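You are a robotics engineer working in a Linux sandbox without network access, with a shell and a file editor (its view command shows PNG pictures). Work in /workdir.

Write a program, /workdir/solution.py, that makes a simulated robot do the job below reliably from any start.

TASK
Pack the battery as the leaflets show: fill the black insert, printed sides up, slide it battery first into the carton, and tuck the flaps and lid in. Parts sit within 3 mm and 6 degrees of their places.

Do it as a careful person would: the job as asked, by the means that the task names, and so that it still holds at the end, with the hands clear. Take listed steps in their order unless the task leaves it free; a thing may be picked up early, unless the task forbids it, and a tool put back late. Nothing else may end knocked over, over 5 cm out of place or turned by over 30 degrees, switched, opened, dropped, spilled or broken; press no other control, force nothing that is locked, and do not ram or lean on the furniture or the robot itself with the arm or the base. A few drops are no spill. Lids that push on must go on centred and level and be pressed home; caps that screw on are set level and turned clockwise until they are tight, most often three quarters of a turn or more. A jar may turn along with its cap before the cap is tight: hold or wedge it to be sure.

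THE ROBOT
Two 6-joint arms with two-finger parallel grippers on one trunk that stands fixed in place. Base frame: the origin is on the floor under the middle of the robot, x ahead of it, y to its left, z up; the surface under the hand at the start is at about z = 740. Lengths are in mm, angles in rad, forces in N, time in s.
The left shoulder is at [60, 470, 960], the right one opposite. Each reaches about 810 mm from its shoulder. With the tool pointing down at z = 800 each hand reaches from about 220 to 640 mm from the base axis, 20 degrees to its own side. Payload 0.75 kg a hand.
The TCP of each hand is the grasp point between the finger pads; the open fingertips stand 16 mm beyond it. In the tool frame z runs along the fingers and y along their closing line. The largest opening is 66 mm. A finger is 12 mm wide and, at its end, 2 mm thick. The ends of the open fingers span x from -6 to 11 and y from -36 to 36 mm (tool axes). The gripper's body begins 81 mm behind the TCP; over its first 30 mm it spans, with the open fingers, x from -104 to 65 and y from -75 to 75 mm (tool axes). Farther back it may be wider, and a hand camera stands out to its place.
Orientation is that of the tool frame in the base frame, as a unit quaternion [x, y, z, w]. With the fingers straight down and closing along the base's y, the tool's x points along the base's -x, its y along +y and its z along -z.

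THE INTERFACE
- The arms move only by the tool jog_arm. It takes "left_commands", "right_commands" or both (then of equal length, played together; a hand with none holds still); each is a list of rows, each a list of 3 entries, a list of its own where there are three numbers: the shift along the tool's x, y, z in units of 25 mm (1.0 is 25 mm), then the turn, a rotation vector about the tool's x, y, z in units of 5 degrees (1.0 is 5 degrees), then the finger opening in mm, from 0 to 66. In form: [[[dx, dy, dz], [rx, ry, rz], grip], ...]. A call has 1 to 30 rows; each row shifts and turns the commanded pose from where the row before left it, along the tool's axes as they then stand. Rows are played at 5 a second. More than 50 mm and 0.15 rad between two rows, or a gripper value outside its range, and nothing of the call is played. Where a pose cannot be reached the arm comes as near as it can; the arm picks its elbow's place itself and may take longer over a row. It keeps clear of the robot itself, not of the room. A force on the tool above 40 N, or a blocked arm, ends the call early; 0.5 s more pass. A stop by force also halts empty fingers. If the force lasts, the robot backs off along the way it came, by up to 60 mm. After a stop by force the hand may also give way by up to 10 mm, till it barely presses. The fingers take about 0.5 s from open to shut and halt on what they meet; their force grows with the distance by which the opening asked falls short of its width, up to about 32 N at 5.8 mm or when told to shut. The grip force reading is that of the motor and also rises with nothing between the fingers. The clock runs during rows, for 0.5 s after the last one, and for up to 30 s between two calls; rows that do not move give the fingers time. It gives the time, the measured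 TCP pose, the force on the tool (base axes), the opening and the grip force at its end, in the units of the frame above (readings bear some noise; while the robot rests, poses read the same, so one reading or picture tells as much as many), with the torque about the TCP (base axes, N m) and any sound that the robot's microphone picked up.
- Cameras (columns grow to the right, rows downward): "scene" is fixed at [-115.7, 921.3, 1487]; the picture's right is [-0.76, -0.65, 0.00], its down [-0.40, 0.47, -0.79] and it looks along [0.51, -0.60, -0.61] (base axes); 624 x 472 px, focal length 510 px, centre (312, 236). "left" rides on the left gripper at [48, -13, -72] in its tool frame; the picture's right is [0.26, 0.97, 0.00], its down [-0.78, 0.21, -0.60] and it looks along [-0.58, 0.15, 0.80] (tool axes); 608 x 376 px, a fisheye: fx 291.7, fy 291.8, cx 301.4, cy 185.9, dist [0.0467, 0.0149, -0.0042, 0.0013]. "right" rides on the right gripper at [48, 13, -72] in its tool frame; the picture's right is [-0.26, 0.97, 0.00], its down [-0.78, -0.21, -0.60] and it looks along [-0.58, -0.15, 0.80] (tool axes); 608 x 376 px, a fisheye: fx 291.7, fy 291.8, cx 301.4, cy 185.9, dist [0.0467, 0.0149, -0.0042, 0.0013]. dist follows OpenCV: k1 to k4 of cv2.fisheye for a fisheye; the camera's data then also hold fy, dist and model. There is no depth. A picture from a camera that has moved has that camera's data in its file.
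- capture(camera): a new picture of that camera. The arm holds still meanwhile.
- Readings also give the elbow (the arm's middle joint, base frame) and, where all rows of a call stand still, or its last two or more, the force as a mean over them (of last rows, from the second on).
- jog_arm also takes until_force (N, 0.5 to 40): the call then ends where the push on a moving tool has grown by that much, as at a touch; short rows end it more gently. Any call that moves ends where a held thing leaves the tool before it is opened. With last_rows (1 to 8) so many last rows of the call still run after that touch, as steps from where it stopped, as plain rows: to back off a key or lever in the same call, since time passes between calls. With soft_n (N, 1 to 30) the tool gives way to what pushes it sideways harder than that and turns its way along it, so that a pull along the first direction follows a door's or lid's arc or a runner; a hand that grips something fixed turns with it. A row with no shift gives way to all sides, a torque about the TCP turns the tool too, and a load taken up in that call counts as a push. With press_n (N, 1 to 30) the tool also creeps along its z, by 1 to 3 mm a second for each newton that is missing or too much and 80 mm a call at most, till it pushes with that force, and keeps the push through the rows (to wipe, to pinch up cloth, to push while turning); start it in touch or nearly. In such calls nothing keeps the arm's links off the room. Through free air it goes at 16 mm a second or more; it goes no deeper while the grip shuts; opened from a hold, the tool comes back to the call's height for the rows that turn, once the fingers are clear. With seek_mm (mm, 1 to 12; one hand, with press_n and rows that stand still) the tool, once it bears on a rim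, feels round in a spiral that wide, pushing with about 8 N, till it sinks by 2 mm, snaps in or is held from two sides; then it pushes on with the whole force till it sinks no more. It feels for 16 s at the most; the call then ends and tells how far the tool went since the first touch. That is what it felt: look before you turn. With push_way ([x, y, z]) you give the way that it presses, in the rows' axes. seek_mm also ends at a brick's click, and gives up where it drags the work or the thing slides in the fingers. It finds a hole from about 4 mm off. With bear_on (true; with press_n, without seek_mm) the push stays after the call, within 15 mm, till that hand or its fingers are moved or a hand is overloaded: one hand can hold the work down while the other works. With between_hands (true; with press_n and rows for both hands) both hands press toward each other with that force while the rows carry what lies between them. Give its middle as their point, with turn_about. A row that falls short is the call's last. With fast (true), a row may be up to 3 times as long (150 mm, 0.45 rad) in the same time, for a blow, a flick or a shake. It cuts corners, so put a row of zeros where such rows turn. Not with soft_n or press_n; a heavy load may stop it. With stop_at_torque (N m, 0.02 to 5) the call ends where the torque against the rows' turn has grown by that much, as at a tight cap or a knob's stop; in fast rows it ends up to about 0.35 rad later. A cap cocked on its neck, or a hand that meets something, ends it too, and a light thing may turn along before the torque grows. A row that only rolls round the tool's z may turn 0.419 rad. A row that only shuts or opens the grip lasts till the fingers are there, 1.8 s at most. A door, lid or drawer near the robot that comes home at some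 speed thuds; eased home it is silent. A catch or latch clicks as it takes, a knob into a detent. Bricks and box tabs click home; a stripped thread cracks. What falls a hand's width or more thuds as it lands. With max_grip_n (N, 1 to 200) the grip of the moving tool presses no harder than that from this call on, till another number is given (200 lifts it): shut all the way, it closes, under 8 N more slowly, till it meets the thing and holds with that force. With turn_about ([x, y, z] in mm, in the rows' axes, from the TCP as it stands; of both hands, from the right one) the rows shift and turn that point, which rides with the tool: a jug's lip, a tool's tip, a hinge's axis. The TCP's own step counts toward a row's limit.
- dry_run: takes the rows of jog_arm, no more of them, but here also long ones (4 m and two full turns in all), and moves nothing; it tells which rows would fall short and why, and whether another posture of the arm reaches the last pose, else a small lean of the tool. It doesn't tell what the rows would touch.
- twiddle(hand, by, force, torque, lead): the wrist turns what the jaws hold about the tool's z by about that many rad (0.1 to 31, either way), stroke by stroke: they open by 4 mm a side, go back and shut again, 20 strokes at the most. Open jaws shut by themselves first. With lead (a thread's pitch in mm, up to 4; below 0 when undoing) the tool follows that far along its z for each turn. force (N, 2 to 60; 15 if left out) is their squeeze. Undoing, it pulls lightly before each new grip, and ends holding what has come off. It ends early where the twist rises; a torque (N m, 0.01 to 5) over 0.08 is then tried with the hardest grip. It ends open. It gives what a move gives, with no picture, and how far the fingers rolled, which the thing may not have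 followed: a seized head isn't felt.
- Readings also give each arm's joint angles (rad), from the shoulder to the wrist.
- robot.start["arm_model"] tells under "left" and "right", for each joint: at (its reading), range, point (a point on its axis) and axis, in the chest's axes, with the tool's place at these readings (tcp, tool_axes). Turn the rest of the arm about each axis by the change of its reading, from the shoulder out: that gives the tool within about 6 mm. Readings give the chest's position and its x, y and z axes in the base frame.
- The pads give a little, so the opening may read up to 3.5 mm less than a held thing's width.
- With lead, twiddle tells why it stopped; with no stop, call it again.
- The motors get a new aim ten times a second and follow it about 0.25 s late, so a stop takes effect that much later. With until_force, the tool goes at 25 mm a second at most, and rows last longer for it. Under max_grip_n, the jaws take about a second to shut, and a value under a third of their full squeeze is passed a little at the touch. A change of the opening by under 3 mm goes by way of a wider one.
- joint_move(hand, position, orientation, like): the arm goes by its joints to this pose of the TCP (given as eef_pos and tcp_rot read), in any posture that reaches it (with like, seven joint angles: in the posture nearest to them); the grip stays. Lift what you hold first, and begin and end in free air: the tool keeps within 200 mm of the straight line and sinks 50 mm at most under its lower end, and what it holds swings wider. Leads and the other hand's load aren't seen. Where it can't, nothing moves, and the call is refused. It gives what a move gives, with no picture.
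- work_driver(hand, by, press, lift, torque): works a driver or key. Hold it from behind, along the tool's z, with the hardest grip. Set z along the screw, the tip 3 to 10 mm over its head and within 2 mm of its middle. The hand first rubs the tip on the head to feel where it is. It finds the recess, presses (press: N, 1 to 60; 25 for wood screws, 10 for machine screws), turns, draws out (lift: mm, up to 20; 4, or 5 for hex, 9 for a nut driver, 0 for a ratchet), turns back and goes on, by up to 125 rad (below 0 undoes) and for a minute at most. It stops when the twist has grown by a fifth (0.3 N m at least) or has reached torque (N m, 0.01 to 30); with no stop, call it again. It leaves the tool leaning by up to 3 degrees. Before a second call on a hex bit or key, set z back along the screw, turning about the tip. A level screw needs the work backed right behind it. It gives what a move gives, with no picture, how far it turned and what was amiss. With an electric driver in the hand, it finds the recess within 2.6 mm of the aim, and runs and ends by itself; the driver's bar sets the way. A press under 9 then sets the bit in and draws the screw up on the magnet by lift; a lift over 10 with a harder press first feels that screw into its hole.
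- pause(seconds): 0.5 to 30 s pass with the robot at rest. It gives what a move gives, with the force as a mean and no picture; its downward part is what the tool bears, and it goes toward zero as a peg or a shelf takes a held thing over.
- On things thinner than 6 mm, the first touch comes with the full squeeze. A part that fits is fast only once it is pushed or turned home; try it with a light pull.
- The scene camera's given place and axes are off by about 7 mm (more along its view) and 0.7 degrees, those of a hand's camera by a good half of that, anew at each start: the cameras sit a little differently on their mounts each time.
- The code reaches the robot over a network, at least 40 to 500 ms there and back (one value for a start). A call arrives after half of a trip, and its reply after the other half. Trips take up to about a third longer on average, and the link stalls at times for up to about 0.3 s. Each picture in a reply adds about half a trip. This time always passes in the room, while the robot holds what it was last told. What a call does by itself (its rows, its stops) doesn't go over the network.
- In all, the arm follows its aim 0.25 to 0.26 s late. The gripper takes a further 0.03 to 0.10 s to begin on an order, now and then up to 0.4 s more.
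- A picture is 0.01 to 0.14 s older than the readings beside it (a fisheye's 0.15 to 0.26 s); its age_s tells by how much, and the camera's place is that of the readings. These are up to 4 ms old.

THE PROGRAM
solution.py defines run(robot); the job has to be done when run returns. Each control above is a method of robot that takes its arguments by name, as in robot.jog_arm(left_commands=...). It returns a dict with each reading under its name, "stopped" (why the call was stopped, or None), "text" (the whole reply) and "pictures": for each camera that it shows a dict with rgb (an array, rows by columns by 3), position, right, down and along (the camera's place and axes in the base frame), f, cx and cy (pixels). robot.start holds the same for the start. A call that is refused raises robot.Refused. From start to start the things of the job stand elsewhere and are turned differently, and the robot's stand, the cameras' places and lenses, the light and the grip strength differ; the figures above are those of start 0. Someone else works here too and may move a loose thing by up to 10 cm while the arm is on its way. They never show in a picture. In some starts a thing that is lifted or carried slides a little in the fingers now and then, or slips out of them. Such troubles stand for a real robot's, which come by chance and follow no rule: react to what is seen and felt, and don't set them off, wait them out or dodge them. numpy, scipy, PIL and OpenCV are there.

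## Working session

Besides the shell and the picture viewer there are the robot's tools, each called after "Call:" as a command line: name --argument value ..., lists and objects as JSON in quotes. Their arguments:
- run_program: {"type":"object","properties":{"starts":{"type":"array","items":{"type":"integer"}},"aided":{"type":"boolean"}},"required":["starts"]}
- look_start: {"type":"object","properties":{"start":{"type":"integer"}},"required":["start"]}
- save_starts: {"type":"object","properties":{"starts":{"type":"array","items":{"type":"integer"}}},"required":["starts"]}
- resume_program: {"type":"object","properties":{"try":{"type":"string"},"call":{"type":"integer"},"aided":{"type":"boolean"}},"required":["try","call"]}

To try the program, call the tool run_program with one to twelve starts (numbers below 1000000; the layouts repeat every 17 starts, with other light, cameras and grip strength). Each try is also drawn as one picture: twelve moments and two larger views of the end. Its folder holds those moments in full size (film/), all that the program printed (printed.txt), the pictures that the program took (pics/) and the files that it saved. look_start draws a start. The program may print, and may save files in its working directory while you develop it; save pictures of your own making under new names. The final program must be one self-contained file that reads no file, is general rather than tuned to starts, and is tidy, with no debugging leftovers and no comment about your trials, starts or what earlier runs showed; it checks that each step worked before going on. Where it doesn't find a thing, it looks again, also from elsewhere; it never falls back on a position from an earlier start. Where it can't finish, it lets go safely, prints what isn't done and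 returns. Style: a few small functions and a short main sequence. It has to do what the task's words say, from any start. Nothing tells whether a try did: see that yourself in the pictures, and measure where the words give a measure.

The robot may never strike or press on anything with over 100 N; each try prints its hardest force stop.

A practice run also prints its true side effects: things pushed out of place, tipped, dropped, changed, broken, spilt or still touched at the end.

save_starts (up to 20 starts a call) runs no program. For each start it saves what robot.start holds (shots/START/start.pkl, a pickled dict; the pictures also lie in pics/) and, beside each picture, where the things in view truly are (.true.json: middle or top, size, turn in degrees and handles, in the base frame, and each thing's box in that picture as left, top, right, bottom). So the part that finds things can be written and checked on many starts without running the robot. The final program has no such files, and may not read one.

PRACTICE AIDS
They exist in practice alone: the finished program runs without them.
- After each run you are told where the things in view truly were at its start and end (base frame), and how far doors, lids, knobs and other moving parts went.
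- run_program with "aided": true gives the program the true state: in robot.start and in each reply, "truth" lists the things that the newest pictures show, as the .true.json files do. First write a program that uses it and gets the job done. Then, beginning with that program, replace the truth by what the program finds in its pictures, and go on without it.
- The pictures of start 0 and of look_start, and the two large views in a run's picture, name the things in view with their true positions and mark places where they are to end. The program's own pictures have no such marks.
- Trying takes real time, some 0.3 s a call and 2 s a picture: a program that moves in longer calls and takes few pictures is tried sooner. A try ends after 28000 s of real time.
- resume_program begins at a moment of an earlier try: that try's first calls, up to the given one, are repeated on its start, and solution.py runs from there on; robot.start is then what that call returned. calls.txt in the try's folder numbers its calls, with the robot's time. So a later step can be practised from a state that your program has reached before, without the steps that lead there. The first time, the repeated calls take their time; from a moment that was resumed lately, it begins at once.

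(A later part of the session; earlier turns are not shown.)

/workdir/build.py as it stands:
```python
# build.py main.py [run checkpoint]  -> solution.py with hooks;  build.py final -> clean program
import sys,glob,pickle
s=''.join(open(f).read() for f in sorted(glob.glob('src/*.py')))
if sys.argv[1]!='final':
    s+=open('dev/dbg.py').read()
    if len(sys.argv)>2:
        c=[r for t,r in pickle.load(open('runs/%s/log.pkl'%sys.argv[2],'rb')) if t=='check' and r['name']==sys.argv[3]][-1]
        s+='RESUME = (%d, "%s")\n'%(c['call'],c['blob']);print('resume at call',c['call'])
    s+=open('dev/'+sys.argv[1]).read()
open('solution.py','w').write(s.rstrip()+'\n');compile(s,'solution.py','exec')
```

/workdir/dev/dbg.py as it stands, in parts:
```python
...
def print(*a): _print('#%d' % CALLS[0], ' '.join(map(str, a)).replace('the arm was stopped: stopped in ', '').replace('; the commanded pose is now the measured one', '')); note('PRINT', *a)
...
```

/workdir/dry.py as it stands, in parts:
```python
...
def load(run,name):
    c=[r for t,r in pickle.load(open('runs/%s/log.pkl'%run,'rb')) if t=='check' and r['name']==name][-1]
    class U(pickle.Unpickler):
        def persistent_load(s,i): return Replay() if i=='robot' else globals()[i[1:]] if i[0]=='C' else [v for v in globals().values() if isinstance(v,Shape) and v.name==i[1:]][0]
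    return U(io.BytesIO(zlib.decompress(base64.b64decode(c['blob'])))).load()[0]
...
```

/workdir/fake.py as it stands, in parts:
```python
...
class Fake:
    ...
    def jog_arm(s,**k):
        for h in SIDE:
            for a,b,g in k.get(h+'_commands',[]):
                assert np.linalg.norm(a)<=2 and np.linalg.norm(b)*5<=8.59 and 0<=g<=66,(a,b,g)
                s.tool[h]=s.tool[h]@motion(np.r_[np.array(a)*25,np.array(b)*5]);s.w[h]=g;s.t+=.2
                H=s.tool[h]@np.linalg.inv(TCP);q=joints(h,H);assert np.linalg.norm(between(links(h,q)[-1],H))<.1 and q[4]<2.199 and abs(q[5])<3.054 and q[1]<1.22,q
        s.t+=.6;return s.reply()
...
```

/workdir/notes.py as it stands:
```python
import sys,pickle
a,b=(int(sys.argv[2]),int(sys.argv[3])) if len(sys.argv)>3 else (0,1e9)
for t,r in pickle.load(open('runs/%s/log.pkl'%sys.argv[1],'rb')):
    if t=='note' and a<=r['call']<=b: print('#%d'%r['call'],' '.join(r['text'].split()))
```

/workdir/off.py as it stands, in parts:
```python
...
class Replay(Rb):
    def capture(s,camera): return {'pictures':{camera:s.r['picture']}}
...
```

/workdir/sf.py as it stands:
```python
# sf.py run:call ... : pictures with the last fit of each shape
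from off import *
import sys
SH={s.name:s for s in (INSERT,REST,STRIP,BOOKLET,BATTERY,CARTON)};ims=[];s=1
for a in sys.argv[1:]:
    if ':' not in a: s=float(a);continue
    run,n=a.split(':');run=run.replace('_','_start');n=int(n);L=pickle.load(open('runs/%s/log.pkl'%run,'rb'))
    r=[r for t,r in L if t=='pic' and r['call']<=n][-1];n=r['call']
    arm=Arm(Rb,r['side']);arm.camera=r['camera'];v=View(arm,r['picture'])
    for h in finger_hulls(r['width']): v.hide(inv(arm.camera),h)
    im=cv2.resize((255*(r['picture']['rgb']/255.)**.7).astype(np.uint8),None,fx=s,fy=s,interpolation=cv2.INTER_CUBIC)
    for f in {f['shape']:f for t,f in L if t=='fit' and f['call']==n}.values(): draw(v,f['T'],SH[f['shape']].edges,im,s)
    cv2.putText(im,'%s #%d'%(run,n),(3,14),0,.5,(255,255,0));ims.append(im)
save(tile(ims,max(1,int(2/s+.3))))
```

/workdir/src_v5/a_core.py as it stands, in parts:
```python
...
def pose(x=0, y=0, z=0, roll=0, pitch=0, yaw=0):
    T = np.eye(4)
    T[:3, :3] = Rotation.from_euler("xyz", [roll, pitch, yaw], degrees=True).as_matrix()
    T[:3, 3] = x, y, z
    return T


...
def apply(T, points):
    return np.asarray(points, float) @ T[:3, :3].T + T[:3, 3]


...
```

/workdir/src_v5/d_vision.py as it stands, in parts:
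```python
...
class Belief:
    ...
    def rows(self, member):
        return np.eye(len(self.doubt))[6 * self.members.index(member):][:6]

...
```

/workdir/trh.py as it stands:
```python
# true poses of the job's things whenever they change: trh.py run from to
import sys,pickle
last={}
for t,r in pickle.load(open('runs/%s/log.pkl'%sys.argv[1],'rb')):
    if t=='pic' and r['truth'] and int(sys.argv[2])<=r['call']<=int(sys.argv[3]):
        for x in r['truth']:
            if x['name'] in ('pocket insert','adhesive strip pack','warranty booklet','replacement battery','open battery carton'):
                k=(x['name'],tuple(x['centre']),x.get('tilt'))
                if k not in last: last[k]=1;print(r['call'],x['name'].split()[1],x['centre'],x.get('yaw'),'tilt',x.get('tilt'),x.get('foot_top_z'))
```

Call:
resume_program --try "049_start41" --call 109 --aided true

```text
start 41: the program ran to its end; ended at 202 s after 9 calls; force stops 0; side effects: none; picture: runs/051_start41/film.png
truly, at the start (base frame, mm): pocket insert middle [237.0, 213.0, 747.0], turned -111.0 degrees; replacement battery middle [449.0, 154.0, 762.0], turned -88.0 degrees; warranty booklet middle [457.0, -35.0, 761.0], turned -88.0 degrees; adhesive strip pack middle [423.0, 53.0, 761.0], turned -88.0 degrees; adhesive strip pack middle [483.0, 56.0, 761.0], turned -88.0 degrees; open battery carton middle [320.0, 490.0, 780.0], turned 180.0 degrees; dust flap middle [376.0, 382.0, 781.0], turned to 105.0 degrees (shut 0.0, open 150.0); tuck tongue middle [320.0, 366.0, 768.0], turned to 80.0 degrees (shut -20.0, open 90.0); carton lid middle [320.0, 381.0, 769.0], turned to 100.0 degrees (shut 0.0, open 175.0); dust flap middle [264.0, 382.0, 781.0], turned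 to 105.0 degrees (shut 0.0, open 150.0); leaflet middle [549.0, 523.0, 873.0], turned -97.0 degrees; parts rest middle [452.0, 65.0, 750.0], turned -88.0 degrees; leaflet middle [656.0, 64.0, 873.0], turned -86.0 degrees; white cell nest middle [475.0, -288.0, 746.0], turned -90.0 degrees; blue cell nest middle [475.0, -373.0, 746.0], turned -90.0 degrees; slim sample battery middle [625.0, -297.0, 762.0], turned 0.0 degrees
truly, at the end (base frame, mm): pocket insert middle [332.0, 60.0, 747.0], turned -88.0 degrees; replacement battery middle [449.0, 154.0, 762.0], turned -88.0 degrees; warranty booklet middle [457.0, -35.0, 761.0], turned -88.0 degrees; adhesive strip pack middle [316.0, 10.0, 745.0], turned -88.0 degrees; adhesive strip pack middle [352.0, 11.0, 745.0], turned -88.0 degrees; open battery carton middle [320.0, 490.0, 780.0], turned 180.0 degrees; parts rest middle [452.0, 65.0, 750.0], turned -88.0 degrees; yellow cell nest middle [475.0, -458.0, 746.0], turned -90.0 degrees; blue cell nest middle [475.0, -373.0, 746.0], turned -90.0 degrees; white cell nest middle [475.0, -288.0, 746.0], turned -90.0 degrees; leaflet middle [656.0, 64.0, 873.0], turned -86.0 degrees; tuck tongue middle [320.0, 366.0, 768.0], turned to 80.0 degrees (shut -20.0, open 90.0); carton lid middle [320.0, 381.0, 769.0], turned to 100.0 degrees (shut 0.0, open 175.0); dust flap middle [376.0, 382.0, 781.0], turned to 105.0 degrees (shut 0.0, open 150.0); long sample battery middle [625.0, -453.0, 762.0], turned 0.0 degrees; short sample battery middle [625.0, -375.0, 762.0], turned 0.0 degrees
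truly, parts that move: dust flap turns from 0 (shut) to 150 (open) degrees: 105 at the start, 105 to 105 on the way, 105 at the end; tuck tongue turns from -20 (shut) to 90 (open) degrees: 80 at the start, 80 to 80 on the way, 80 at the end; carton lid turns from 0 (shut) to 175 (open) degrees: 100 at the start, 100 to 100 on the way, 100 at the end; dust flap turns from 0 (shut) to 150 (open) degrees: 105 at the start, 105 to 105 on the way, 105 at the end; dust flap turns from 0 (shut) to 150 (open) degrees: 105 at the start, 105 to 105 on the way, 105 at the end
start 25.4 [317.3, 14.8, 764.3] ('pocket i', [333.0, 61.0, 747.0], -87.0) ('adhesive', [319.0, 11.0, 751.0], -88.0) ('adhesive', [354.0, 12.0, 745.0], -87.0)
open 28.7 [317.0, 16.5, 764.2] ('pocket i', [332.0, 60.0, 747.0], -88.0) ('adhesive', [316.0, 10.0, 745.0], -88.0) ('adhesive', [352.0, 11.0, 745.0], -88.0)
open 30.6 [317.6, 15.3, 764.3] ('pocket i', [332.0, 60.0, 747.0], -88.0) ('adhesive', [316.0, 10.0, 745.0], -88.0) ('adhesive', [352.0, 11.0, 745.0], -88.0)
open 32.4 [317.5, 15.0, 764.4] ('pocket i', [332.0, 60.0, 747.0], -88.0) ('adhesive', [316.0, 10.0, 745.0], -88.0) ('adhesive', [352.0, 11.0, 745.0], -88.0)
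open 35.3 [317.2, 14.8, 764.4] ('pocket i', [332.0, 60.0, 747.0], -88.0) ('adhesive', [316.0, 10.0, 745.0], -88.0) ('adhesive', [352.0, 11.0, 745.0], -88.0)
```

```bash
cd /workdir && cat > solution.py <<'E'
def show(robot, tag, r):
    T = robot.capture(camera='left')['truth']
    print(tag, r.get('left_gripper_width'), r.get('left_grasp_force'), r.get('left_eef_pos'), *[(t['name'][:8], t['centre'], t['yaw']) for t in T if t['name'] in ('pocket insert', 'adhesive strip pack')])
def run(robot):
    show(robot, 'start', robot.start)
    r = robot.jog_arm(left_commands=[[[0,0,0],[0,0,0],20]]*3, max_grip_n=200); show(robot, 'lift limit', r)
    for w in (24, 29, 33, 37, 41, 45):
        r = robot.jog_arm(left_commands=[[[0,0,0],[0,0,0],w]]*3); show(robot, 'open %d' % w, r)
E
```

```text
(no output)
```

Call:
resume_program --try "049_start41" --call 109 --aided true

```text
start 41: the program ran to its end; ended at 206 s after 15 calls; force stops 0; side effects: none; picture: runs/052_start41/film.png
truly, at the start (base frame, mm): pocket insert middle [237.0, 213.0, 747.0], turned -111.0 degrees; replacement battery middle [449.0, 154.0, 762.0], turned -88.0 degrees; warranty booklet middle [457.0, -35.0, 761.0], turned -88.0 degrees; adhesive strip pack middle [423.0, 53.0, 761.0], turned -88.0 degrees; adhesive strip pack middle [483.0, 56.0, 761.0], turned -88.0 degrees; open battery carton middle [320.0, 490.0, 780.0], turned 180.0 degrees; dust flap middle [376.0, 382.0, 781.0], turned to 105.0 degrees (shut 0.0, open 150.0); tuck tongue middle [320.0, 366.0, 768.0], turned to 80.0 degrees (shut -20.0, open 90.0); carton lid middle [320.0, 381.0, 769.0], turned to 100.0 degrees (shut 0.0, open 175.0); dust flap middle [264.0, 382.0, 781.0], turned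 to 105.0 degrees (shut 0.0, open 150.0); leaflet middle [549.0, 523.0, 873.0], turned -97.0 degrees; parts rest middle [452.0, 65.0, 750.0], turned -88.0 degrees; leaflet middle [656.0, 64.0, 873.0], turned -86.0 degrees; white cell nest middle [475.0, -288.0, 746.0], turned -90.0 degrees; blue cell nest middle [475.0, -373.0, 746.0], turned -90.0 degrees; slim sample battery middle [625.0, -297.0, 762.0], turned 0.0 degrees
truly, at the end (base frame, mm): pocket insert middle [330.0, 60.0, 747.0], turned -89.0 degrees; replacement battery middle [449.0, 154.0, 762.0], turned -88.0 degrees; warranty booklet middle [457.0, -35.0, 761.0], turned -88.0 degrees; adhesive strip pack middle [313.0, 9.0, 745.0], turned -90.0 degrees; adhesive strip pack middle [348.0, 10.0, 745.0], turned -89.0 degrees; open battery carton middle [320.0, 490.0, 780.0], turned 180.0 degrees; parts rest middle [452.0, 65.0, 750.0], turned -88.0 degrees; yellow cell nest middle [475.0, -458.0, 746.0], turned -90.0 degrees; blue cell nest middle [475.0, -373.0, 746.0], turned -90.0 degrees; white cell nest middle [475.0, -288.0, 746.0], turned -90.0 degrees; leaflet middle [656.0, 64.0, 873.0], turned -86.0 degrees; tuck tongue middle [320.0, 366.0, 768.0], turned to 80.0 degrees (shut -20.0, open 90.0); carton lid middle [320.0, 381.0, 769.0], turned to 100.0 degrees (shut 0.0, open 175.0); dust flap middle [376.0, 382.0, 781.0], turned to 105.0 degrees (shut 0.0, open 150.0); long sample battery middle [625.0, -453.0, 762.0], turned 0.0 degrees; short sample battery middle [625.0, -375.0, 762.0], turned 0.0 degrees
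truly, parts that move: dust flap turns from 0 (shut) to 150 (open) degrees: 105 at the start, 105 to 105 on the way, 105 at the end; tuck tongue turns from -20 (shut) to 90 (open) degrees: 80 at the start, 80 to 80 on the way, 80 at the end; carton lid turns from 0 (shut) to 175 (open) degrees: 100 at the start, 100 to 100 on the way, 100 at the end; dust flap turns from 0 (shut) to 150 (open) degrees: 105 at the start, 105 to 105 on the way, 105 at the end; dust flap turns from 0 (shut) to 150 (open) degrees: 105 at the start, 105 to 105 on the way, 105 at the end
start 25.4 8.7 [317.3, 14.8, 764.3] ('pocket i', [333.0, 61.0, 747.0], -87.0) ('adhesive', [319.0, 11.0, 751.0], -88.0) ('adhesive', [354.0, 12.0, 745.0], -87.0)
lift limit 25.3 14.4 [316.7, 15.3, 764.2] ('pocket i', [333.0, 61.0, 747.0], -87.0) ('adhesive', [318.0, 11.0, 751.0], -88.0) ('adhesive', [354.0, 12.0, 745.0], -87.0)
open 24 25.5 6.3 [317.2, 15.0, 764.3] ('pocket i', [333.0, 61.0, 747.0], -87.0) ('adhesive', [319.0, 11.0, 751.0], -88.0) ('adhesive', [354.0, 12.0, 745.0], -87.0)
open 29 28.7 0.1 [318.3, 15.1, 764.7] ('pocket i', [331.0, 60.0, 747.0], -88.0) ('adhesive', [314.0, 9.0, 745.0], -89.0) ('adhesive', [350.0, 10.0, 745.0], -89.0)
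open 33 32.7 0.1 [317.5, 15.1, 764.4] ('pocket i', [331.0, 60.0, 747.0], -88.0) ('adhesive', [314.0, 9.0, 745.0], -89.0) ('adhesive', [350.0, 10.0, 745.0], -89.0)
open 37 36.5 0.1 [317.7, 15.8, 764.4] ('pocket i', [331.0, 60.0, 747.0], -88.0) ('adhesive', [314.0, 9.0, 745.0], -89.0) ('adhesive', [350.0, 10.0, 745.0], -89.0)
open 41 40.5 0.0 [318.0, 15.0, 764.5] ('pocket i', [331.0, 60.0, 747.0], -88.0) ('adhesive', [314.0, 9.0, 745.0], -89.0) ('adhesive', [350.0, 10.0, 745.0], -89.0)
open 45 44.6 0.0 [318.6, 15.8, 764.6] ('pocket i', [330.0, 60.0, 747.0], -89.0) ('adhesive', [313.0, 9.0, 745.0], -90.0) ('adhesive', [348.0, 10.0, 745.0], -89.0)
```

```bash
cd /workdir && tail -16 runs/052_start41/calls.txt | tr '\n' ';'; echo; tail -10 runs/051_start41/calls.txt | tr '\n' ';'; echo; python3 - <<'E'
import glob,pickle,re
for d in sorted(glob.glob('runs/047*')+glob.glob('runs/049*')):
    T={int(l.split()[0]):float(l.split()[1]) for l in open(d+'/calls.txt') if l[0].isdigit()}
    N=[r for t,r in pickle.load(open(d+'/log.pkl','rb')) if t=='note'];out=[]
    for i,r in enumerate(N):
        if r['text'].startswith('misfit strip') and N[i-2]['text'].startswith('fingers (66'):
            f=N[i-3];c=f['call'];tw=re.findall(r'\[(.*?)\]',N[i-1]['text'])[0].split()
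            out.append('%s dt %.1f/%.1f push %s'%(' '.join(f['text'].split()[1:4]),T[c]-T[c-1],T[c+3]-T[c+2],tw[1]))
    g=[r['text'].split()[-1] for r in N if r['text'].startswith('fingers (10.6')]
    print(d[5:],' | '.join(out),g[:1])
E
```

```text
109 196.5 s jog_arm;110 196.6 s capture;111 197.8 s jog_arm;112 197.9 s capture;113 199.1 s jog_arm;114 199.2 s capture;115 200.4 s jog_arm;116 200.5 s capture;117 202.0 s jog_arm;118 202.1 s capture;119 203.3 s jog_arm;120 203.4 s capture;121 204.6 s jog_arm;122 204.7 s capture;123 206.1 s jog_arm;124 206.2 s capture;
109 196.5 s jog_arm;110 196.6 s capture;111 197.8 s jog_arm;112 197.9 s capture;113 199.6 s jog_arm;114 199.7 s capture;115 200.9 s jog_arm;116 201.0 s capture;117 202.2 s jog_arm;118 202.3 s capture;
047_start20 (30.7,) w 30.6 dt 1.4/0.2 push 2.41 | (30.4,) w 30.5 dt 1.7/0.2 push -3.74 ['27.5']
047_start21 (30.6,) w 30.5 dt 1.4/0.3 push -0.04 | (30.4,) w 30.2 dt 1.7/0.3 push -0.21 ['32.7']
047_start23 (30.2,) w 30.3 dt 1.5/0.4 push -0.44 | (30.7,) w 30.4 dt 1.5/0.3 push -0.53 ['25.2']
047_start25 (30.5,) w 30.7 dt 1.5/0.2 push 0.29 | (30.3,) w 30.0 dt 1.4/0.2 push -0.83 ['33.2']
047_start27 (30.3,) w 30.4 dt 1.2/0.1 push -0.31 | (30.1,) w 30.7 dt 1.4/0.1 push -0.26 ['33.0']
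047_start28 (52.5,) w 52.4 dt 1.3/0.3 push 0.32 | (30.5,) w 30.7 dt 2.0/0.3 push 0.67 ['30.1']
047_start30 (30.6,) w 30.4 dt 1.4/0.1 push 2.6 | (30.3,) w 30.7 dt 1.2/0.1 push -2.73 ['25.2']
047_start31 (30.5,) w 30.5 dt 1.6/0.3 push 3.28 | (30.6,) w 30.3 dt 1.5/0.2 push -1.69 ['20.1']
047_start32 (52.1,) w 52.5 dt 1.6/0.3 push 0.12 | (30.2,) w 30.4 dt 1.6/0.2 push -2.74 ['26.8']
047_start33 (30.2,) w 30.0 dt 1.2/0.1 push 0.03 | (30.3,) w 30.3 dt 1.2/0.2 push 0.07 ['31.0']
049_start34 (52.2,) w 52.2 dt 1.2/0.2 push -0.14 | (30.2,) w 30.3 dt 1.4/0.1 push -2.16 ['24.5']
049_start35 (30.3,) w 30.3 dt 1.3/0.1 push 0.57 []
049_start36 (30.2,) w 30.7 dt 1.5/0.1 push 0.53 | (30.4,) w 30.4 dt 1.5/0.2 push -0. ['33.8']
049_start37 (30.5,) w 30.2 dt 1.3/0.1 push 0.19 | (30.5,) w 30.3 dt 1.2/0.1 push 0.02 ['24.4']
049_start38 (30.2,) w 30.7 dt 1.4/0.2 push 0.07 | (30.4,) w 30.4 dt 1.5/0.2 push -0.45 ['26.1']
049_start39 (30.6,) w 30.5 dt 1.3/0.2 push -0.65 []
049_start40 (52.3,) w 52.4 dt 1.5/0.3 push -0.86 | (30.4,) w 30.2 dt 1.5/0.4 push 0.74 ['33.1']
049_start41 (30.4,) w 30.5 dt 1.4/0.1 push 2.56 | (30.4,) w 30.3 dt 1.4/0.1 push -3.57 ['18.0']
```

```bash
cd /workdir && cat > solution.py <<'E'
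def show(robot, tag, r):
    T = robot.capture(camera='left')['truth']
    print(tag, r['time'], r.get('left_gripper_width'), r.get('left_grasp_force'), r.get('left_eef_pos'), *[(t['name'][:8], t['centre'], t['yaw']) for t in T if t['name'] in ('pocket insert', 'adhesive strip pack')])
def run(robot):
    show(robot, 'start', robot.start)
    r = robot.jog_arm(left_commands=[[[0,0,0],[0,0,0],32.5]], max_grip_n=200); show(robot, 'open', r); print(r['text'][-300:])
    for w in (36, 39.5, 43):
        r = robot.jog_arm(left_commands=[[[0,0,0],[0,0,0],w]]); show(robot, 'open %d' % w, r)
E
```

```text
(no output)
```

Call:
resume_program --try "049_start41" --call 109 --aided true

```text
start 41: the program ran to its end; ended at 202 s after 9 calls; force stops 0; side effects: none; picture: runs/053_start41/film.png
truly, at the start (base frame, mm): pocket insert middle [237.0, 213.0, 747.0], turned -111.0 degrees; replacement battery middle [449.0, 154.0, 762.0], turned -88.0 degrees; warranty booklet middle [457.0, -35.0, 761.0], turned -88.0 degrees; adhesive strip pack middle [423.0, 53.0, 761.0], turned -88.0 degrees; adhesive strip pack middle [483.0, 56.0, 761.0], turned -88.0 degrees; open battery carton middle [320.0, 490.0, 780.0], turned 180.0 degrees; dust flap middle [376.0, 382.0, 781.0], turned to 105.0 degrees (shut 0.0, open 150.0); tuck tongue middle [320.0, 366.0, 768.0], turned to 80.0 degrees (shut -20.0, open 90.0); carton lid middle [320.0, 381.0, 769.0], turned to 100.0 degrees (shut 0.0, open 175.0); dust flap middle [264.0, 382.0, 781.0], turned to 105.0 degrees (shut 0.0, open 150.0); leaflet middle [549.0, 523.0, 873.0], turned -97.0 degrees; parts rest middle [452.0, 65.0, 750.0], turned -88.0 degrees; leaflet middle [656.0, 64.0,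 873.0], turned -86.0 degrees; white cell nest middle [475.0, -288.0, 746.0], turned -90.0 degrees; blue cell nest middle [475.0, -373.0, 746.0], turned -90.0 degrees; slim sample battery middle [625.0, -297.0, 762.0], turned 0.0 degrees
truly, at the end (base frame, mm): pocket insert middle [330.0, 60.0, 747.0], turned -89.0 degrees; replacement battery middle [449.0, 154.0, 762.0], turned -88.0 degrees; warranty booklet middle [457.0, -35.0, 761.0], turned -88.0 degrees; adhesive strip pack middle [314.0, 10.0, 745.0], turned -89.0 degrees; adhesive strip pack middle [349.0, 10.0, 745.0], turned -89.0 degrees; open battery carton middle [320.0, 490.0, 780.0], turned 180.0 degrees; parts rest middle [452.0, 65.0, 750.0], turned -88.0 degrees; yellow cell nest middle [475.0, -458.0, 746.0], turned -90.0 degrees; blue cell nest middle [475.0, -373.0, 746.0], turned -90.0 degrees; white cell nest middle [475.0, -288.0, 746.0], turned -90.0 degrees; leaflet middle [656.0, 64.0, 873.0], turned -86.0 degrees; tuck tongue middle [320.0, 366.0, 768.0], turned to 80.0 degrees (shut -20.0, open 90.0); carton lid middle [320.0, 381.0, 769.0], turned to 100.0 degrees (shut 0.0, open 175.0); dust flap middle [376.0, 382.0, 781.0], turned to 105.0 degrees (shut 0.0, open 150.0); long sample battery middle [625.0, -453.0, 762.0], turned 0.0 degrees; short sample battery middle [625.0, -375.0, 762.0], turned 0.0 degrees
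truly, parts that move: dust flap turns from 0 (shut) to 150 (open) degrees: 105 at the start, 105 to 105 on the way, 105 at the end; tuck tongue turns from -20 (shut) to 90 (open) degrees: 80 at the start, 80 to 80 on the way, 80 at the end; carton lid turns from 0 (shut) to 175 (open) degrees: 100 at the start, 100 to 100 on the way, 100 at the end; dust flap turns from 0 (shut) to 150 (open) degrees: 105 at the start, 105 to 105 on the way, 105 at the end; dust flap turns from 0 (shut) to 150 (open) degrees: 105 at the start, 105 to 105 on the way, 105 at the end
start 196.5 25.4 8.7 [317.3, 14.8, 764.3] ('pocket i', [333.0, 61.0, 747.0], -87.0) ('adhesive', [319.0, 11.0, 751.0], -88.0) ('adhesive', [354.0, 12.0, 745.0], -87.0)
open 197.6 32.5 0.1 [316.8, 15.0, 764.4] ('pocket i', [332.0, 60.0, 747.0], -88.0) ('adhesive', [316.0, 10.0, 745.0], -88.0) ('adhesive', [352.0, 11.0, 745.0], -88.0)
width: 65.7
right_grasp_force: 0.1
right_joint angles: [0.145, -0.248, 0.0, 2.035, 0.0, 1.374, 0.145]
right_elbow: [44.3, -473.1, 1267.1]
left joints allow a turn about the tool's z of: [5.585, -0.349]
chest position: [0.1, -0.0, 959.9]
chest axes: [[1.0, 0.0, 0.0], [0.0, 1.0, 0.0], [0.0, 0.0, 1.0]]
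open 36 199.0 36.3 0.1 [317.0, 15.8, 764.4] ('pocket i', [332.0, 60.0, 747.0], -88.0) ('adhesive', [315.0, 10.0, 745.0], -88.0) ('adhesive', [351.0, 11.0, 745.0], -88.0)
open 39 200.5 39.5 0.1 [317.6, 14.6, 764.7] ('pocket i', [331.0, 60.0, 747.0], -89.0) ('adhesive', [315.0, 10.0, 745.0], -88.0) ('adhesive', [351.0, 11.0, 745.0], -88.0)
open 43 201.9 43.5 0.1 [317.9, 15.5, 764.4] ('pocket i', [330.0, 60.0, 747.0], -89.0) ('adhesive', [314.0, 10.0, 745.0], -89.0) ('adhesive', [349.0, 10.0, 745.0], -89.0)
```

```bash
cd /workdir && cat > solution.py <<'E'
def show(robot, tag, r):
    T = robot.capture(camera='left')['truth']
    print(tag, r['time'], r.get('left_gripper_width'), r.get('left_grasp_force'), r.get('left_eef_pos'), *[(t['name'][:8], t['centre'], t['yaw']) for t in T if t['name'] in ('pocket insert', 'adhesive strip pack')])
def run(robot):
    show(robot, 'start', robot.start)
    r = robot.jog_arm(left_commands=[[[0,0,-.004],[0,0,0],w] for w in (21, 22, 23, 24, 25, 26, 27, 28, 29, 30, 30, 30)], max_grip_n=200); show(robot, 'open', r)
E
```

```text
(no output)
```

Call:
resume_program --try "049_start41" --call 109 --aided true

```text
start 41: the program ran to its end; ended at 201 s after 3 calls; force stops 0; side effects: none; picture: runs/054_start41/film.png
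truly, at the start (base frame, mm): pocket insert middle [237.0, 213.0, 747.0], turned -111.0 degrees; replacement battery middle [449.0, 154.0, 762.0], turned -88.0 degrees; warranty booklet middle [457.0, -35.0, 761.0], turned -88.0 degrees; adhesive strip pack middle [423.0, 53.0, 761.0], turned -88.0 degrees; adhesive strip pack middle [483.0, 56.0, 761.0], turned -88.0 degrees; open battery carton middle [320.0, 490.0, 780.0], turned 180.0 degrees; dust flap middle [376.0, 382.0, 781.0], turned to 105.0 degrees (shut 0.0, open 150.0); tuck tongue middle [320.0, 366.0, 768.0], turned to 80.0 degrees (shut -20.0, open 90.0); carton lid middle [320.0, 381.0, 769.0], turned to 100.0 degrees (shut 0.0, open 175.0); dust flap middle [264.0, 382.0, 781.0], turned to 105.0 degrees (shut 0.0, open 150.0); leaflet middle [549.0, 523.0, 873.0], turned -97.0 degrees; parts rest middle [452.0, 65.0, 750.0], turned -88.0 degrees; leaflet middle [656.0, 64.0, 873.0], turned -86.0 degrees; white cell nest middle [475.0, -288.0, 746.0], turned -90.0 degrees; blue cell nest middle [475.0, -373.0, 746.0], turned -90.0 degrees; slim sample battery middle [625.0, -297.0, 762.0], turned 0.0 degrees
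truly, at the end (base frame, mm): pocket insert middle [331.0, 60.0, 747.0], turned -88.0 degrees; replacement battery middle [449.0, 154.0, 762.0], turned -88.0 degrees; warranty booklet middle [457.0, -35.0, 761.0], turned -88.0 degrees; adhesive strip pack middle [315.0, 9.0, 745.0], turned -88.0 degrees; adhesive strip pack middle [352.0, 10.0, 747.0], turned -94.0 degrees; open battery carton middle [320.0, 490.0, 780.0], turned 180.0 degrees; parts rest middle [452.0, 65.0, 750.0], turned -88.0 degrees; yellow cell nest middle [475.0, -458.0, 746.0], turned -90.0 degrees; blue cell nest middle [475.0, -373.0, 746.0], turned -90.0 degrees; white cell nest middle [475.0, -288.0, 746.0], turned -90.0 degrees; leaflet middle [656.0, 64.0, 873.0], turned -86.0 degrees; tuck tongue middle [320.0, 366.0, 768.0], turned to 80.0 degrees (shut -20.0, open 90.0); carton lid middle [320.0, 381.0, 769.0], turned to 100.0 degrees (shut 0.0, open 175.0); dust flap middle [376.0, 382.0, 781.0], turned to 105.0 degrees (shut 0.0, open 150.0); long sample battery middle [625.0, -453.0, 762.0], turned 0.0 degrees; short sample battery middle [625.0, -375.0, 762.0], turned 0.0 degrees
truly, parts that move: dust flap turns from 0 (shut) to 150 (open) degrees: 105 at the start, 105 to 105 on the way, 105 at the end; tuck tongue turns from -20 (shut) to 90 (open) degrees: 80 at the start, 80 to 80 on the way, 80 at the end; carton lid turns from 0 (shut) to 175 (open) degrees: 100 at the start, 100 to 100 on the way, 100 at the end; dust flap turns from 0 (shut) to 150 (open) degrees: 105 at the start, 105 to 105 on the way, 105 at the end; dust flap turns from 0 (shut) to 150 (open) degrees: 105 at the start, 105 to 105 on the way, 105 at the end
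start 196.5 25.4 8.7 [317.3, 14.8, 764.3] ('pocket i', [333.0, 61.0, 747.0], -87.0) ('adhesive', [319.0, 11.0, 751.0], -88.0) ('adhesive', [354.0, 12.0, 745.0], -87.0)
open 200.5 29.5 0.1 [318.0, 15.2, 764.6] ('pocket i', [331.0, 60.0, 747.0], -88.0) ('adhesive', [315.0, 9.0, 745.0], -88.0) ('adhesive', [352.0, 10.0, 747.0], -94.0)
```

```bash
cd /workdir && cat > solution.py <<'E'
def run(robot):
    s = [1]
    def go(ws, shift=0, **k):
        t = T[0]; rows = []
        for w in ws:
            s[0] = -s[0]; rows.append([[0, 0, shift * s[0]], [0, 0, 0], w])
        r = robot.jog_arm(left_commands=rows, **k); T[0] = r['time']
        return '%s%s %.1fs w%.1f F%.1f' % (ws, k.get('max_grip_n', ''), T[0] - t, r['left_gripper_width'], r['left_grasp_force'])
    T = [robot.start['time']]
    for shift in (.002, .02):
        for w in (28, 30.4, 33, 40):
            print(shift, go([w], shift, max_grip_n=200), '|', go([w]), '|', go([45]), '|', go([20] * 6, max_grip_n=10))
E
```

```text
(no output)
```

Call:
resume_program --try "049_start41" --call 94 --aided false

```text
start 41: the program ran to its end; ended at 229 s after 32 calls; force stops 0; side effects: rp strips0 is still touched; picture: runs/055_start41/film.png
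truly, at the start (base frame, mm): pocket insert middle [237.0, 213.0, 747.0], turned -111.0 degrees; replacement battery middle [449.0, 154.0, 762.0], turned -88.0 degrees; warranty booklet middle [457.0, -35.0, 761.0], turned -88.0 degrees; adhesive strip pack middle [423.0, 53.0, 761.0], turned -88.0 degrees; adhesive strip pack middle [483.0, 56.0, 761.0], turned -88.0 degrees; open battery carton middle [320.0, 490.0, 780.0], turned 180.0 degrees; dust flap middle [376.0, 382.0, 781.0], turned to 105.0 degrees (shut 0.0, open 150.0); tuck tongue middle [320.0, 366.0, 768.0], turned to 80.0 degrees (shut -20.0, open 90.0); carton lid middle [320.0, 381.0, 769.0], turned to 100.0 degrees (shut 0.0, open 175.0); dust flap middle [264.0, 382.0, 781.0], turned to 105.0 degrees (shut 0.0, open 150.0); leaflet middle [549.0, 523.0, 873.0], turned -97.0 degrees; parts rest middle [452.0, 65.0, 750.0], turned -88.0 degrees; leaflet middle [656.0, 64.0, 873.0], turned -86.0 degrees; white cell nest middle [475.0, -288.0, 746.0], turned -90.0 degrees; blue cell nest middle [475.0, -373.0, 746.0], turned -90.0 degrees; slim sample battery middle [625.0, -297.0, 762.0], turned 0.0 degrees
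truly, at the end (base frame, mm): pocket insert middle [333.0, 61.0, 747.0], turned -87.0 degrees; replacement battery middle [449.0, 154.0, 762.0], turned -88.0 degrees; warranty booklet middle [457.0, -35.0, 761.0], turned -88.0 degrees; adhesive strip pack middle [424.0, 53.0, 761.0], turned -88.0 degrees; adhesive strip pack middle [354.0, 12.0, 745.0], turned -87.0 degrees; open battery carton middle [320.0, 490.0, 780.0], turned 180.0 degrees; parts rest middle [452.0, 65.0, 750.0], turned -88.0 degrees; leaflet middle [656.0, 64.0, 873.0], turned -86.0 degrees; yellow cell nest middle [475.0, -458.0, 746.0], turned -90.0 degrees; blue cell nest middle [475.0, -373.0, 746.0], turned -90.0 degrees; tuck tongue middle [320.0, 366.0, 768.0], turned to 80.0 degrees (shut -20.0, open 90.0); white cell nest middle [475.0, -288.0, 746.0], turned -90.0 degrees; dust flap middle [376.0, 382.0, 781.0], turned to 105.0 degrees (shut 0.0, open 150.0); carton lid middle [320.0, 381.0, 769.0], turned to 100.0 degrees (shut 0.0, open 175.0); dust flap middle [264.0, 382.0, 781.0], turned to 105.0 degrees (shut 0.0, open 150.0); long sample battery middle [625.0, -453.0, 762.0], turned 0.0 degrees
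truly, parts that move: dust flap turns from 0 (shut) to 150 (open) degrees: 105 at the start, 105 to 105 on the way, 105 at the end; tuck tongue turns from -20 (shut) to 90 (open) degrees: 80 at the start, 80 to 80 on the way, 80 at the end; carton lid turns from 0 (shut) to 175 (open) degrees: 100 at the start, 100 to 100 on the way, 100 at the end; dust flap turns from 0 (shut) to 150 (open) degrees: 105 at the start, 105 to 105 on the way, 105 at the end; dust flap turns from 0 (shut) to 150 (open) degrees: 105 at the start, 105 to 105 on the way, 105 at the end
0.002 [28]200 1.2s w28.5 F0.1 | [28] 0.8s w28.5 F0.0 | [45] 1.0s w45.2 F0.1 | [20, 20, 20, 20, 20, 20]10 3.0s w25.3 F8.8
0.002 [30.4]200 1.3s w30.3 F0.1 | [30.4] 0.8s w30.3 F0.1 | [45] 0.8s w45.3 F0.0 | [20, 20, 20, 20, 20, 20]10 2.8s w25.5 F8.0
0.002 [33]200 1.3s w33.5 F0.1 | [33] 0.8s w33.5 F0.0 | [45] 0.8s w45.5 F0.0 | [20, 20, 20, 20, 20, 20]10 2.8s w25.3 F9.0
0.002 [40]200 1.4s w40.6 F0.0 | [40] 0.8s w40.6 F0.1 | [45] 0.8s w45.5 F0.0 | [20, 20, 20, 20, 20, 20]10 3.0s w25.3 F8.2
0.02 [28]200 1.3s w28.3 F0.1 | [28] 0.8s w28.3 F0.1 | [45] 1.8s w45.2 F0.0 | [20, 20, 20, 20, 20, 20]10 3.0s w25.5 F8.8
0.02 [30.4]200 1.0s w30.0 F0.1 | [30.4] 0.8s w30.0 F0.1 | [45] 1.0s w45.5 F0.0 | [20, 20, 20, 20, 20, 20]10 2.7s w25.6 F8.5
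0.02 [33]200 1.0s w33.4 F0.0 | [33] 0.8s w33.4 F0.1 | [45] 1.2s w45.4 F0.1 | [20, 20, 20, 20, 20, 20]10 2.8s w25.3 F8.1
0.02 [40]200 1.0s w40.4 F0.0 | [40] 0.7s w40.4 F0.0 | [45] 1.0s w45.6 F0.0 | [20, 20, 20, 20, 20, 20]10 3.2s w25.2 F8.3
```

```bash
cd /workdir && python3 build.py final && for a in "35 40 141" "39 30 120"; do set -- $a; echo == $1; python3 notes.py 049_start$1 $2 $3 | grep -E 'PRINT|misfit|GRASP|ADOPT' | uniq | cut -c1-180; python3 trh.py 049_start$1 0 $3 | grep -v -E 'battery \[... *|booklet' ; done; python3 sf.py 049_35:55 049_35:99 049_39:38 049_39:85
```

```text
== 35
#44 GRASP right strip pack level [511.02 -38.72 760.96 0. -0.02 -88.41] grip [12. 0. -0.16 0. 20. 0. ] got [12.63 -0.07 -3.32]
#54 PRINT Trying again: DROP strip pack at [427. -31. 782.]
#60 ADOPT strip pack True [426.17 -15.87 748.81 0.52 2.45 -85.76] -> [426.3 -15.83 749.95 3.63 4.26 -85.81] astray
#70 GRASP left strip pack astray [426.36 -16.02 748.26 3.82 -0.75 -85.8 ] grip [-12. 0. -0.97 0. 10. 180. ] got [-11.42 -0.03 -1. ]
#91 misfit strip pack True [-0.36 -0.55 -0.43 -0.81 0.57 -1.03] 1.00 146/146
#99 PRINT Trying again: the strip pack is not where it was
#130 ADOPT strip pack True [465.69 -42.04 755.23 -3.16 -3.13 -86.16] -> [465.29 -42.38 753.6 -6.51 -3.22 -86.36] astray
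#138 PRINT Trying again: the strip pack is out of reach
#141 PRINT Trying again: the strip pack is out of reach
#141 PRINT Not done: load carton (the strip pack is out of reach)
3 insert [335.0, 31.0, 747.0] -99.0 tilt 0 [740.0, 754.0]
3 strip [453.0, -43.0, 761.0] -88.0 tilt 0 [760.0, 762.0]
3 strip [513.0, -41.0, 761.0] -88.0 tilt 0 [760.0, 762.0]
46 strip [514.0, -40.0, 773.0] -89.0 tilt 1 [772.0, 775.0]
55 strip [428.0, -18.0, 747.0] -85.0 tilt 0 [746.0, 748.0]
72 strip [430.0, -20.0, 758.0] -85.0 tilt 1 [757.0, 760.0]
74 strip [468.0, -43.0, 755.0] -88.0 tilt 40 [746.0, 764.0]
74 strip [340.0, -38.0, 776.0] -99.0 tilt 3 [774.0, 778.0]
76 strip [349.0, -22.0, 761.0] -99.0 tilt 2 [759.0, 762.0]
91 strip [344.0, -21.0, 745.0] -100.0 tilt 0 [744.0, 746.0]
== 39
#37 PRINT Trying again: DROP strip pack at [485. 118. 778.]
#38 ADOPT strip pack True [486.67 116.58 748.33 0.67 0.87 -94.52] -> [486.67 116.58 748.27 0.96 1.06 -94.53] astray
#53 GRASP left strip pack astray [486.72 116.89 746.98 0.09 0.16 -94.53] grip [ 12. -0. -1.8 0. 0. 180. ] got [12.42 0.01 -0.69]
#75 misfit strip pack False [ 2.12 0.22 1.1 -0.77 -3.84 3.06] 1.00 145/146
#78 PRINT Trying again: the strip pack does not lie in its pocket
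#79 ADOPT strip pack True [ 329.87 62.41 745.11 -1.43 -4.2 -100.46] -> [ 329.87 62.39 745.21 -1.63 -4.43 -100.44] astray
#79 misfit strip pack True [ 2.13 0.11 0.39 -1.04 -3.59 3.03] 1.00 146/146
#85 PRINT Trying again: the strip pack is not where it was
#116 PRINT Trying again: the strip pack was not found
3 insert [331.0, 127.0, 747.0] -102.0 tilt 0 [740.0, 754.0]
3 strip [458.0, 148.0, 761.0] -91.0 tilt 0 [760.0, 762.0]
3 strip [518.0, 147.0, 761.0] -91.0 tilt 0 [760.0, 762.0]
29 strip [520.0, 146.0, 772.0] -91.0 tilt 2 [771.0, 774.0]
38 strip [491.0, 131.0, 747.0] -93.0 tilt 0 [746.0, 748.0]
55 strip [468.0, 147.0, 758.0] -95.0 tilt 67 [746.0, 771.0]
55 strip [491.0, 131.0, 757.0] -93.0 tilt 1 [756.0, 759.0]
57 strip [336.0, 57.0, 776.0] -102.0 tilt 0 [775.0, 777.0]
59 strip [338.0, 70.0, 761.0] -103.0 tilt 1 [760.0, 763.0]
75 strip [337.0, 72.0, 747.0] -99.0 tilt 4 [744.0, 749.0]
```

```bash
cd /workdir && python3 - <<'E'
import glob,pickle
from off import *
seen=set()
for d in sorted(glob.glob('runs/0[34]*')):
    try: L=pickle.load(open(d+'/log.pkl','rb'))
    except Exception: continue
    rest=None
    for t,r in L:
        if t=='pic' and r['truth']:
            for x in r['truth']:
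                if x['name']=='parts rest': rest=inv(pose(*x['centre'][:2],740,yaw=x['yaw']))
            for x in r['truth']:
                if rest is not None and x['name'] in ('adhesive strip pack','warranty booklet','replacement battery'):
                    p=apply(rest,x['centre'])
                    if abs(p[0])<160 and abs(p[1])<70 and x['foot_top_z'][0]<757:
                        k=(d,x['name'],tuple(np.round(p/6)))
                        if k not in seen: seen.add(k);print(d[5:],r['call'],x['name'].split()[1],p.round(),'tilt',x['tilt'],x['foot_top_z'])
E
cat t42.py
```

```text
032_start10 49 strip [ 32. -55.   7.] tilt 0 [746.0, 748.0]
036_start3 184 battery [-92. -53.   8.] tilt 0 [746.0, 751.0]
036_start4 166 booklet [ 44. -47.  15.] tilt 18 [740.0, 771.0]
036_start4 193 booklet [ 44. -47.  29.] tilt 18 [753.0, 784.0]
039_start3 184 battery [-92. -53.   8.] tilt 0 [746.0, 751.0]
046_start24 179 battery [-41. -67.  14.] tilt 20 [746.0, 763.0]
049_start34 345 strip [ 39. -59.  11.] tilt 18 [746.0, 756.0]
049_start34 443 battery [-63. -17.  18.] tilt 34 [746.0, 770.0]
049_start34 489 battery [-70. -23.  16.] tilt 27 [746.0, 767.0]
049_start35 55 strip [-16. -54.   7.] tilt 0 [746.0, 748.0]
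049_start35 74 strip [ 10. -15.  15.] tilt 40 [746.0, 764.0]
049_start36 214 battery [-103.  -57.    8.] tilt 17 [740.0, 756.0]
049_start36 232 battery [-105.  -58.   15.] tilt 17 [747.0, 763.0]
049_start38 166 booklet [ 61. -30.  15.] tilt 16 [746.0, 765.0]
049_start38 183 booklet [ 60. -31.  23.] tilt 16 [754.0, 772.0]
049_start39 38 strip [26.  3.  7.] tilt 0 [746.0, 748.0]
049_start39 55 strip [ 10. -20.  18.] tilt 67 [746.0, 771.0]
049_start39 55 strip [26.  3. 17.] tilt 1 [756.0, 759.0]
049_start40 64 strip [1. 9. 7.] tilt 0 [746.0, 748.0]
049_start40 77 strip [ 4. 10. 15.] tilt 0 [754.0, 756.0]
049_start40 182 booklet [ 30. -64.  13.] tilt 18 [740.0, 766.0]
import pickle,glob,sys,re,numpy as np
from off import *
SH={s.name:s for s in (INSERT,REST,STRIP,BOOKLET,BATTERY,CARTON)}
name=sys.argv[1]
for d in sorted(sum([glob.glob('runs/%s_*'%a) for a in sys.argv[2:]],[])):
    L=pickle.load(open(d+'/log.pkl','rb'));pic=None;last=None
    for t,r in L:
        if t=='pic': pic=r
        if t=='note' and r['text'].startswith('misfit '+name): last=r['text']
        elif t=='fit' and last:
            txt,last=last,None
            tw=np.array([float(x) for x in re.search(r'\[(.*)\]',txt).group(1).split()])
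            T=r['T']@inv(motion(tw));arm=Arm(Rb,pic['side']);arm.camera=pic['camera'];v=View(arm,pic['picture'])
            for h in finger_hulls(pic['width']): v.hide(inv(arm.camera),h)
            sh=SH[name]
            f,t2,known=v.align(T,sh.on_black,np.diag([3,3,3,5,5,3])**2,5,36)
            top=apply(motion(t2),sh.corners*[1,1,0])[:,2]
            Tr=pic['truth'] or [];ins=[t for t in Tr if t['name']=='pocket insert'];s=''
            if ins:
                i=ins[0];P=inv(pose(*i['centre'][:2],i['centre'][2]-7,yaw=i['yaw']))
                s=' '.join('%s t%.0f'%(apply(P,t['centre']).round(0),t['tilt']) for t in Tr if t['name']==NAMES[name] and abs(apply(P,t['centre'])[1])<50)
            print(d[5:].replace('_start','_'),r['call'],'d%.0f'%norm(T[:3,3]),'%.2f'%f,' '.join(str(t2.round(1)).split()),'top %.1f'%top.max(),'|',' '.join(s.split()))
```

View /workdir/v/a.png

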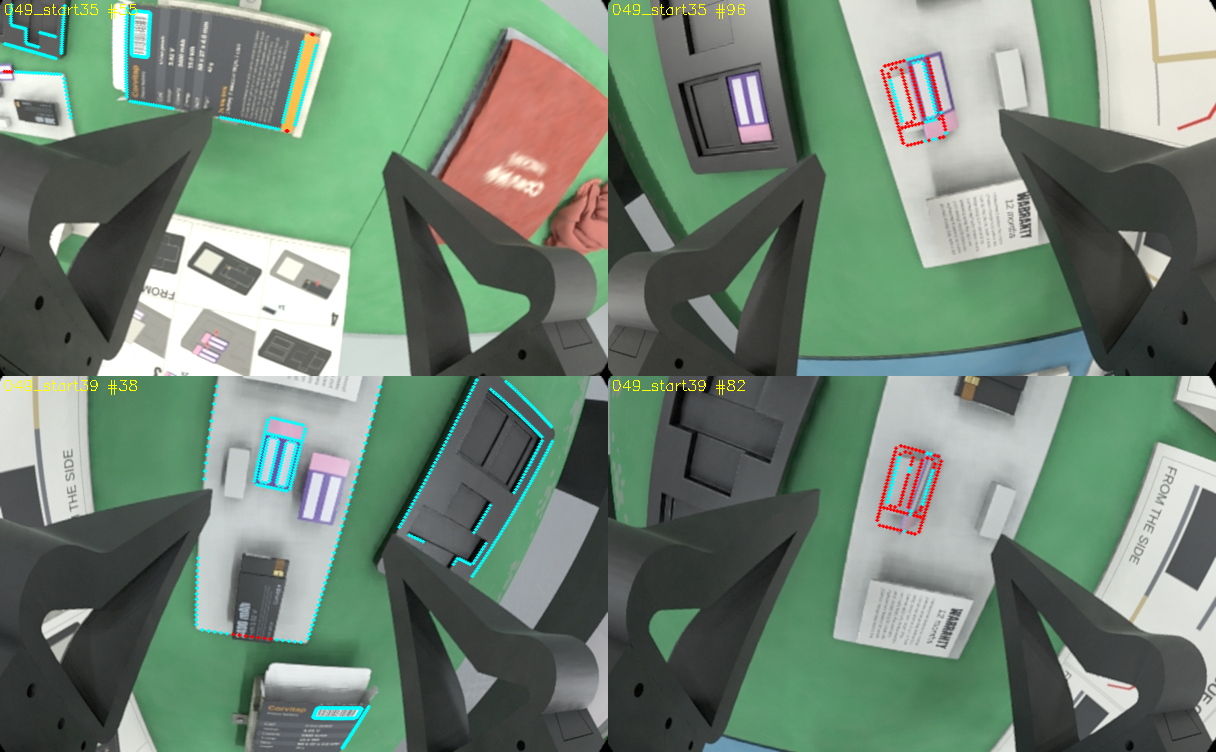

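```bash
cd /workdir && python3 notes.py 049_start40 157 222 | grep -v track | cut -c1-180; python3 trh.py 049_start40 157 222; python3 sf.py 049_40:182 049_40:190 049_40:194 049_40:200
```

```text
#172 settle 8 [ 0.35 -0.31 1.22] [ 0.03 0.03 -0.12]
#174 fingers (50, 10) w 55.3 [0. 0. 0.] F 9.5
#174 GRASP right booklet level [428.27 -98.69 760.08 0.02 -0.01 -87.8 ] grip [ 0. 0. -0.17 0. -10. 90. ] got [ 0. -0.14 0.03]
#176 hold booklet w 55.3 0.86 130/143 [ 0.01 0.12 0.86 -0.13 0.11 0.01] hand [ -0. -0.25 -0.83 0.05 -10.13 89.96]
#182 hold booklet w 51.0 0.29 38/139 [ 0.18 -0.62 1.14 -0.72 0.1 -0.01] hand [ -0. -0.25 -0.83 0.05 -10.13 89.96]
#184 fingers (56.0,) w 56.0 [0.51 0.56 0.55] F 0.0
#186 fingers (66,) w 65.9 [0. 0. 0.] F 0.1
#189 fingers (66,) w 65.9 [-0.13 -0.18 1. ] F 0.0
#189 PRINT Trying again: DROP booklet at [365. -32. 780.]
#220 PRINT Trying again: the booklet was not found
161 insert [276.0, 127.0, 747.0] -80.0 tilt 0 [740.0, 754.0]
161 battery [421.0, 94.0, 762.0] -87.0 tilt 0 [760.0, 765.0]
161 booklet [429.0, -95.0, 761.0] -87.0 tilt 0 [760.0, 763.0]
161 strip [268.0, 75.0, 745.0] -80.0 tilt 0 [744.0, 746.0]
161 strip [303.0, 80.0, 745.0] -80.0 tilt 0 [744.0, 746.0]
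161 battery [320.0, 390.0, 780.0] 180.0 tilt 0 [770.0, 790.0]
176 booklet [430.0, -96.0, 771.0] -87.0 tilt 0 [769.0, 772.0]
182 booklet [363.0, -29.0, 753.0] -85.0 tilt 18 [740.0, 766.0]
```

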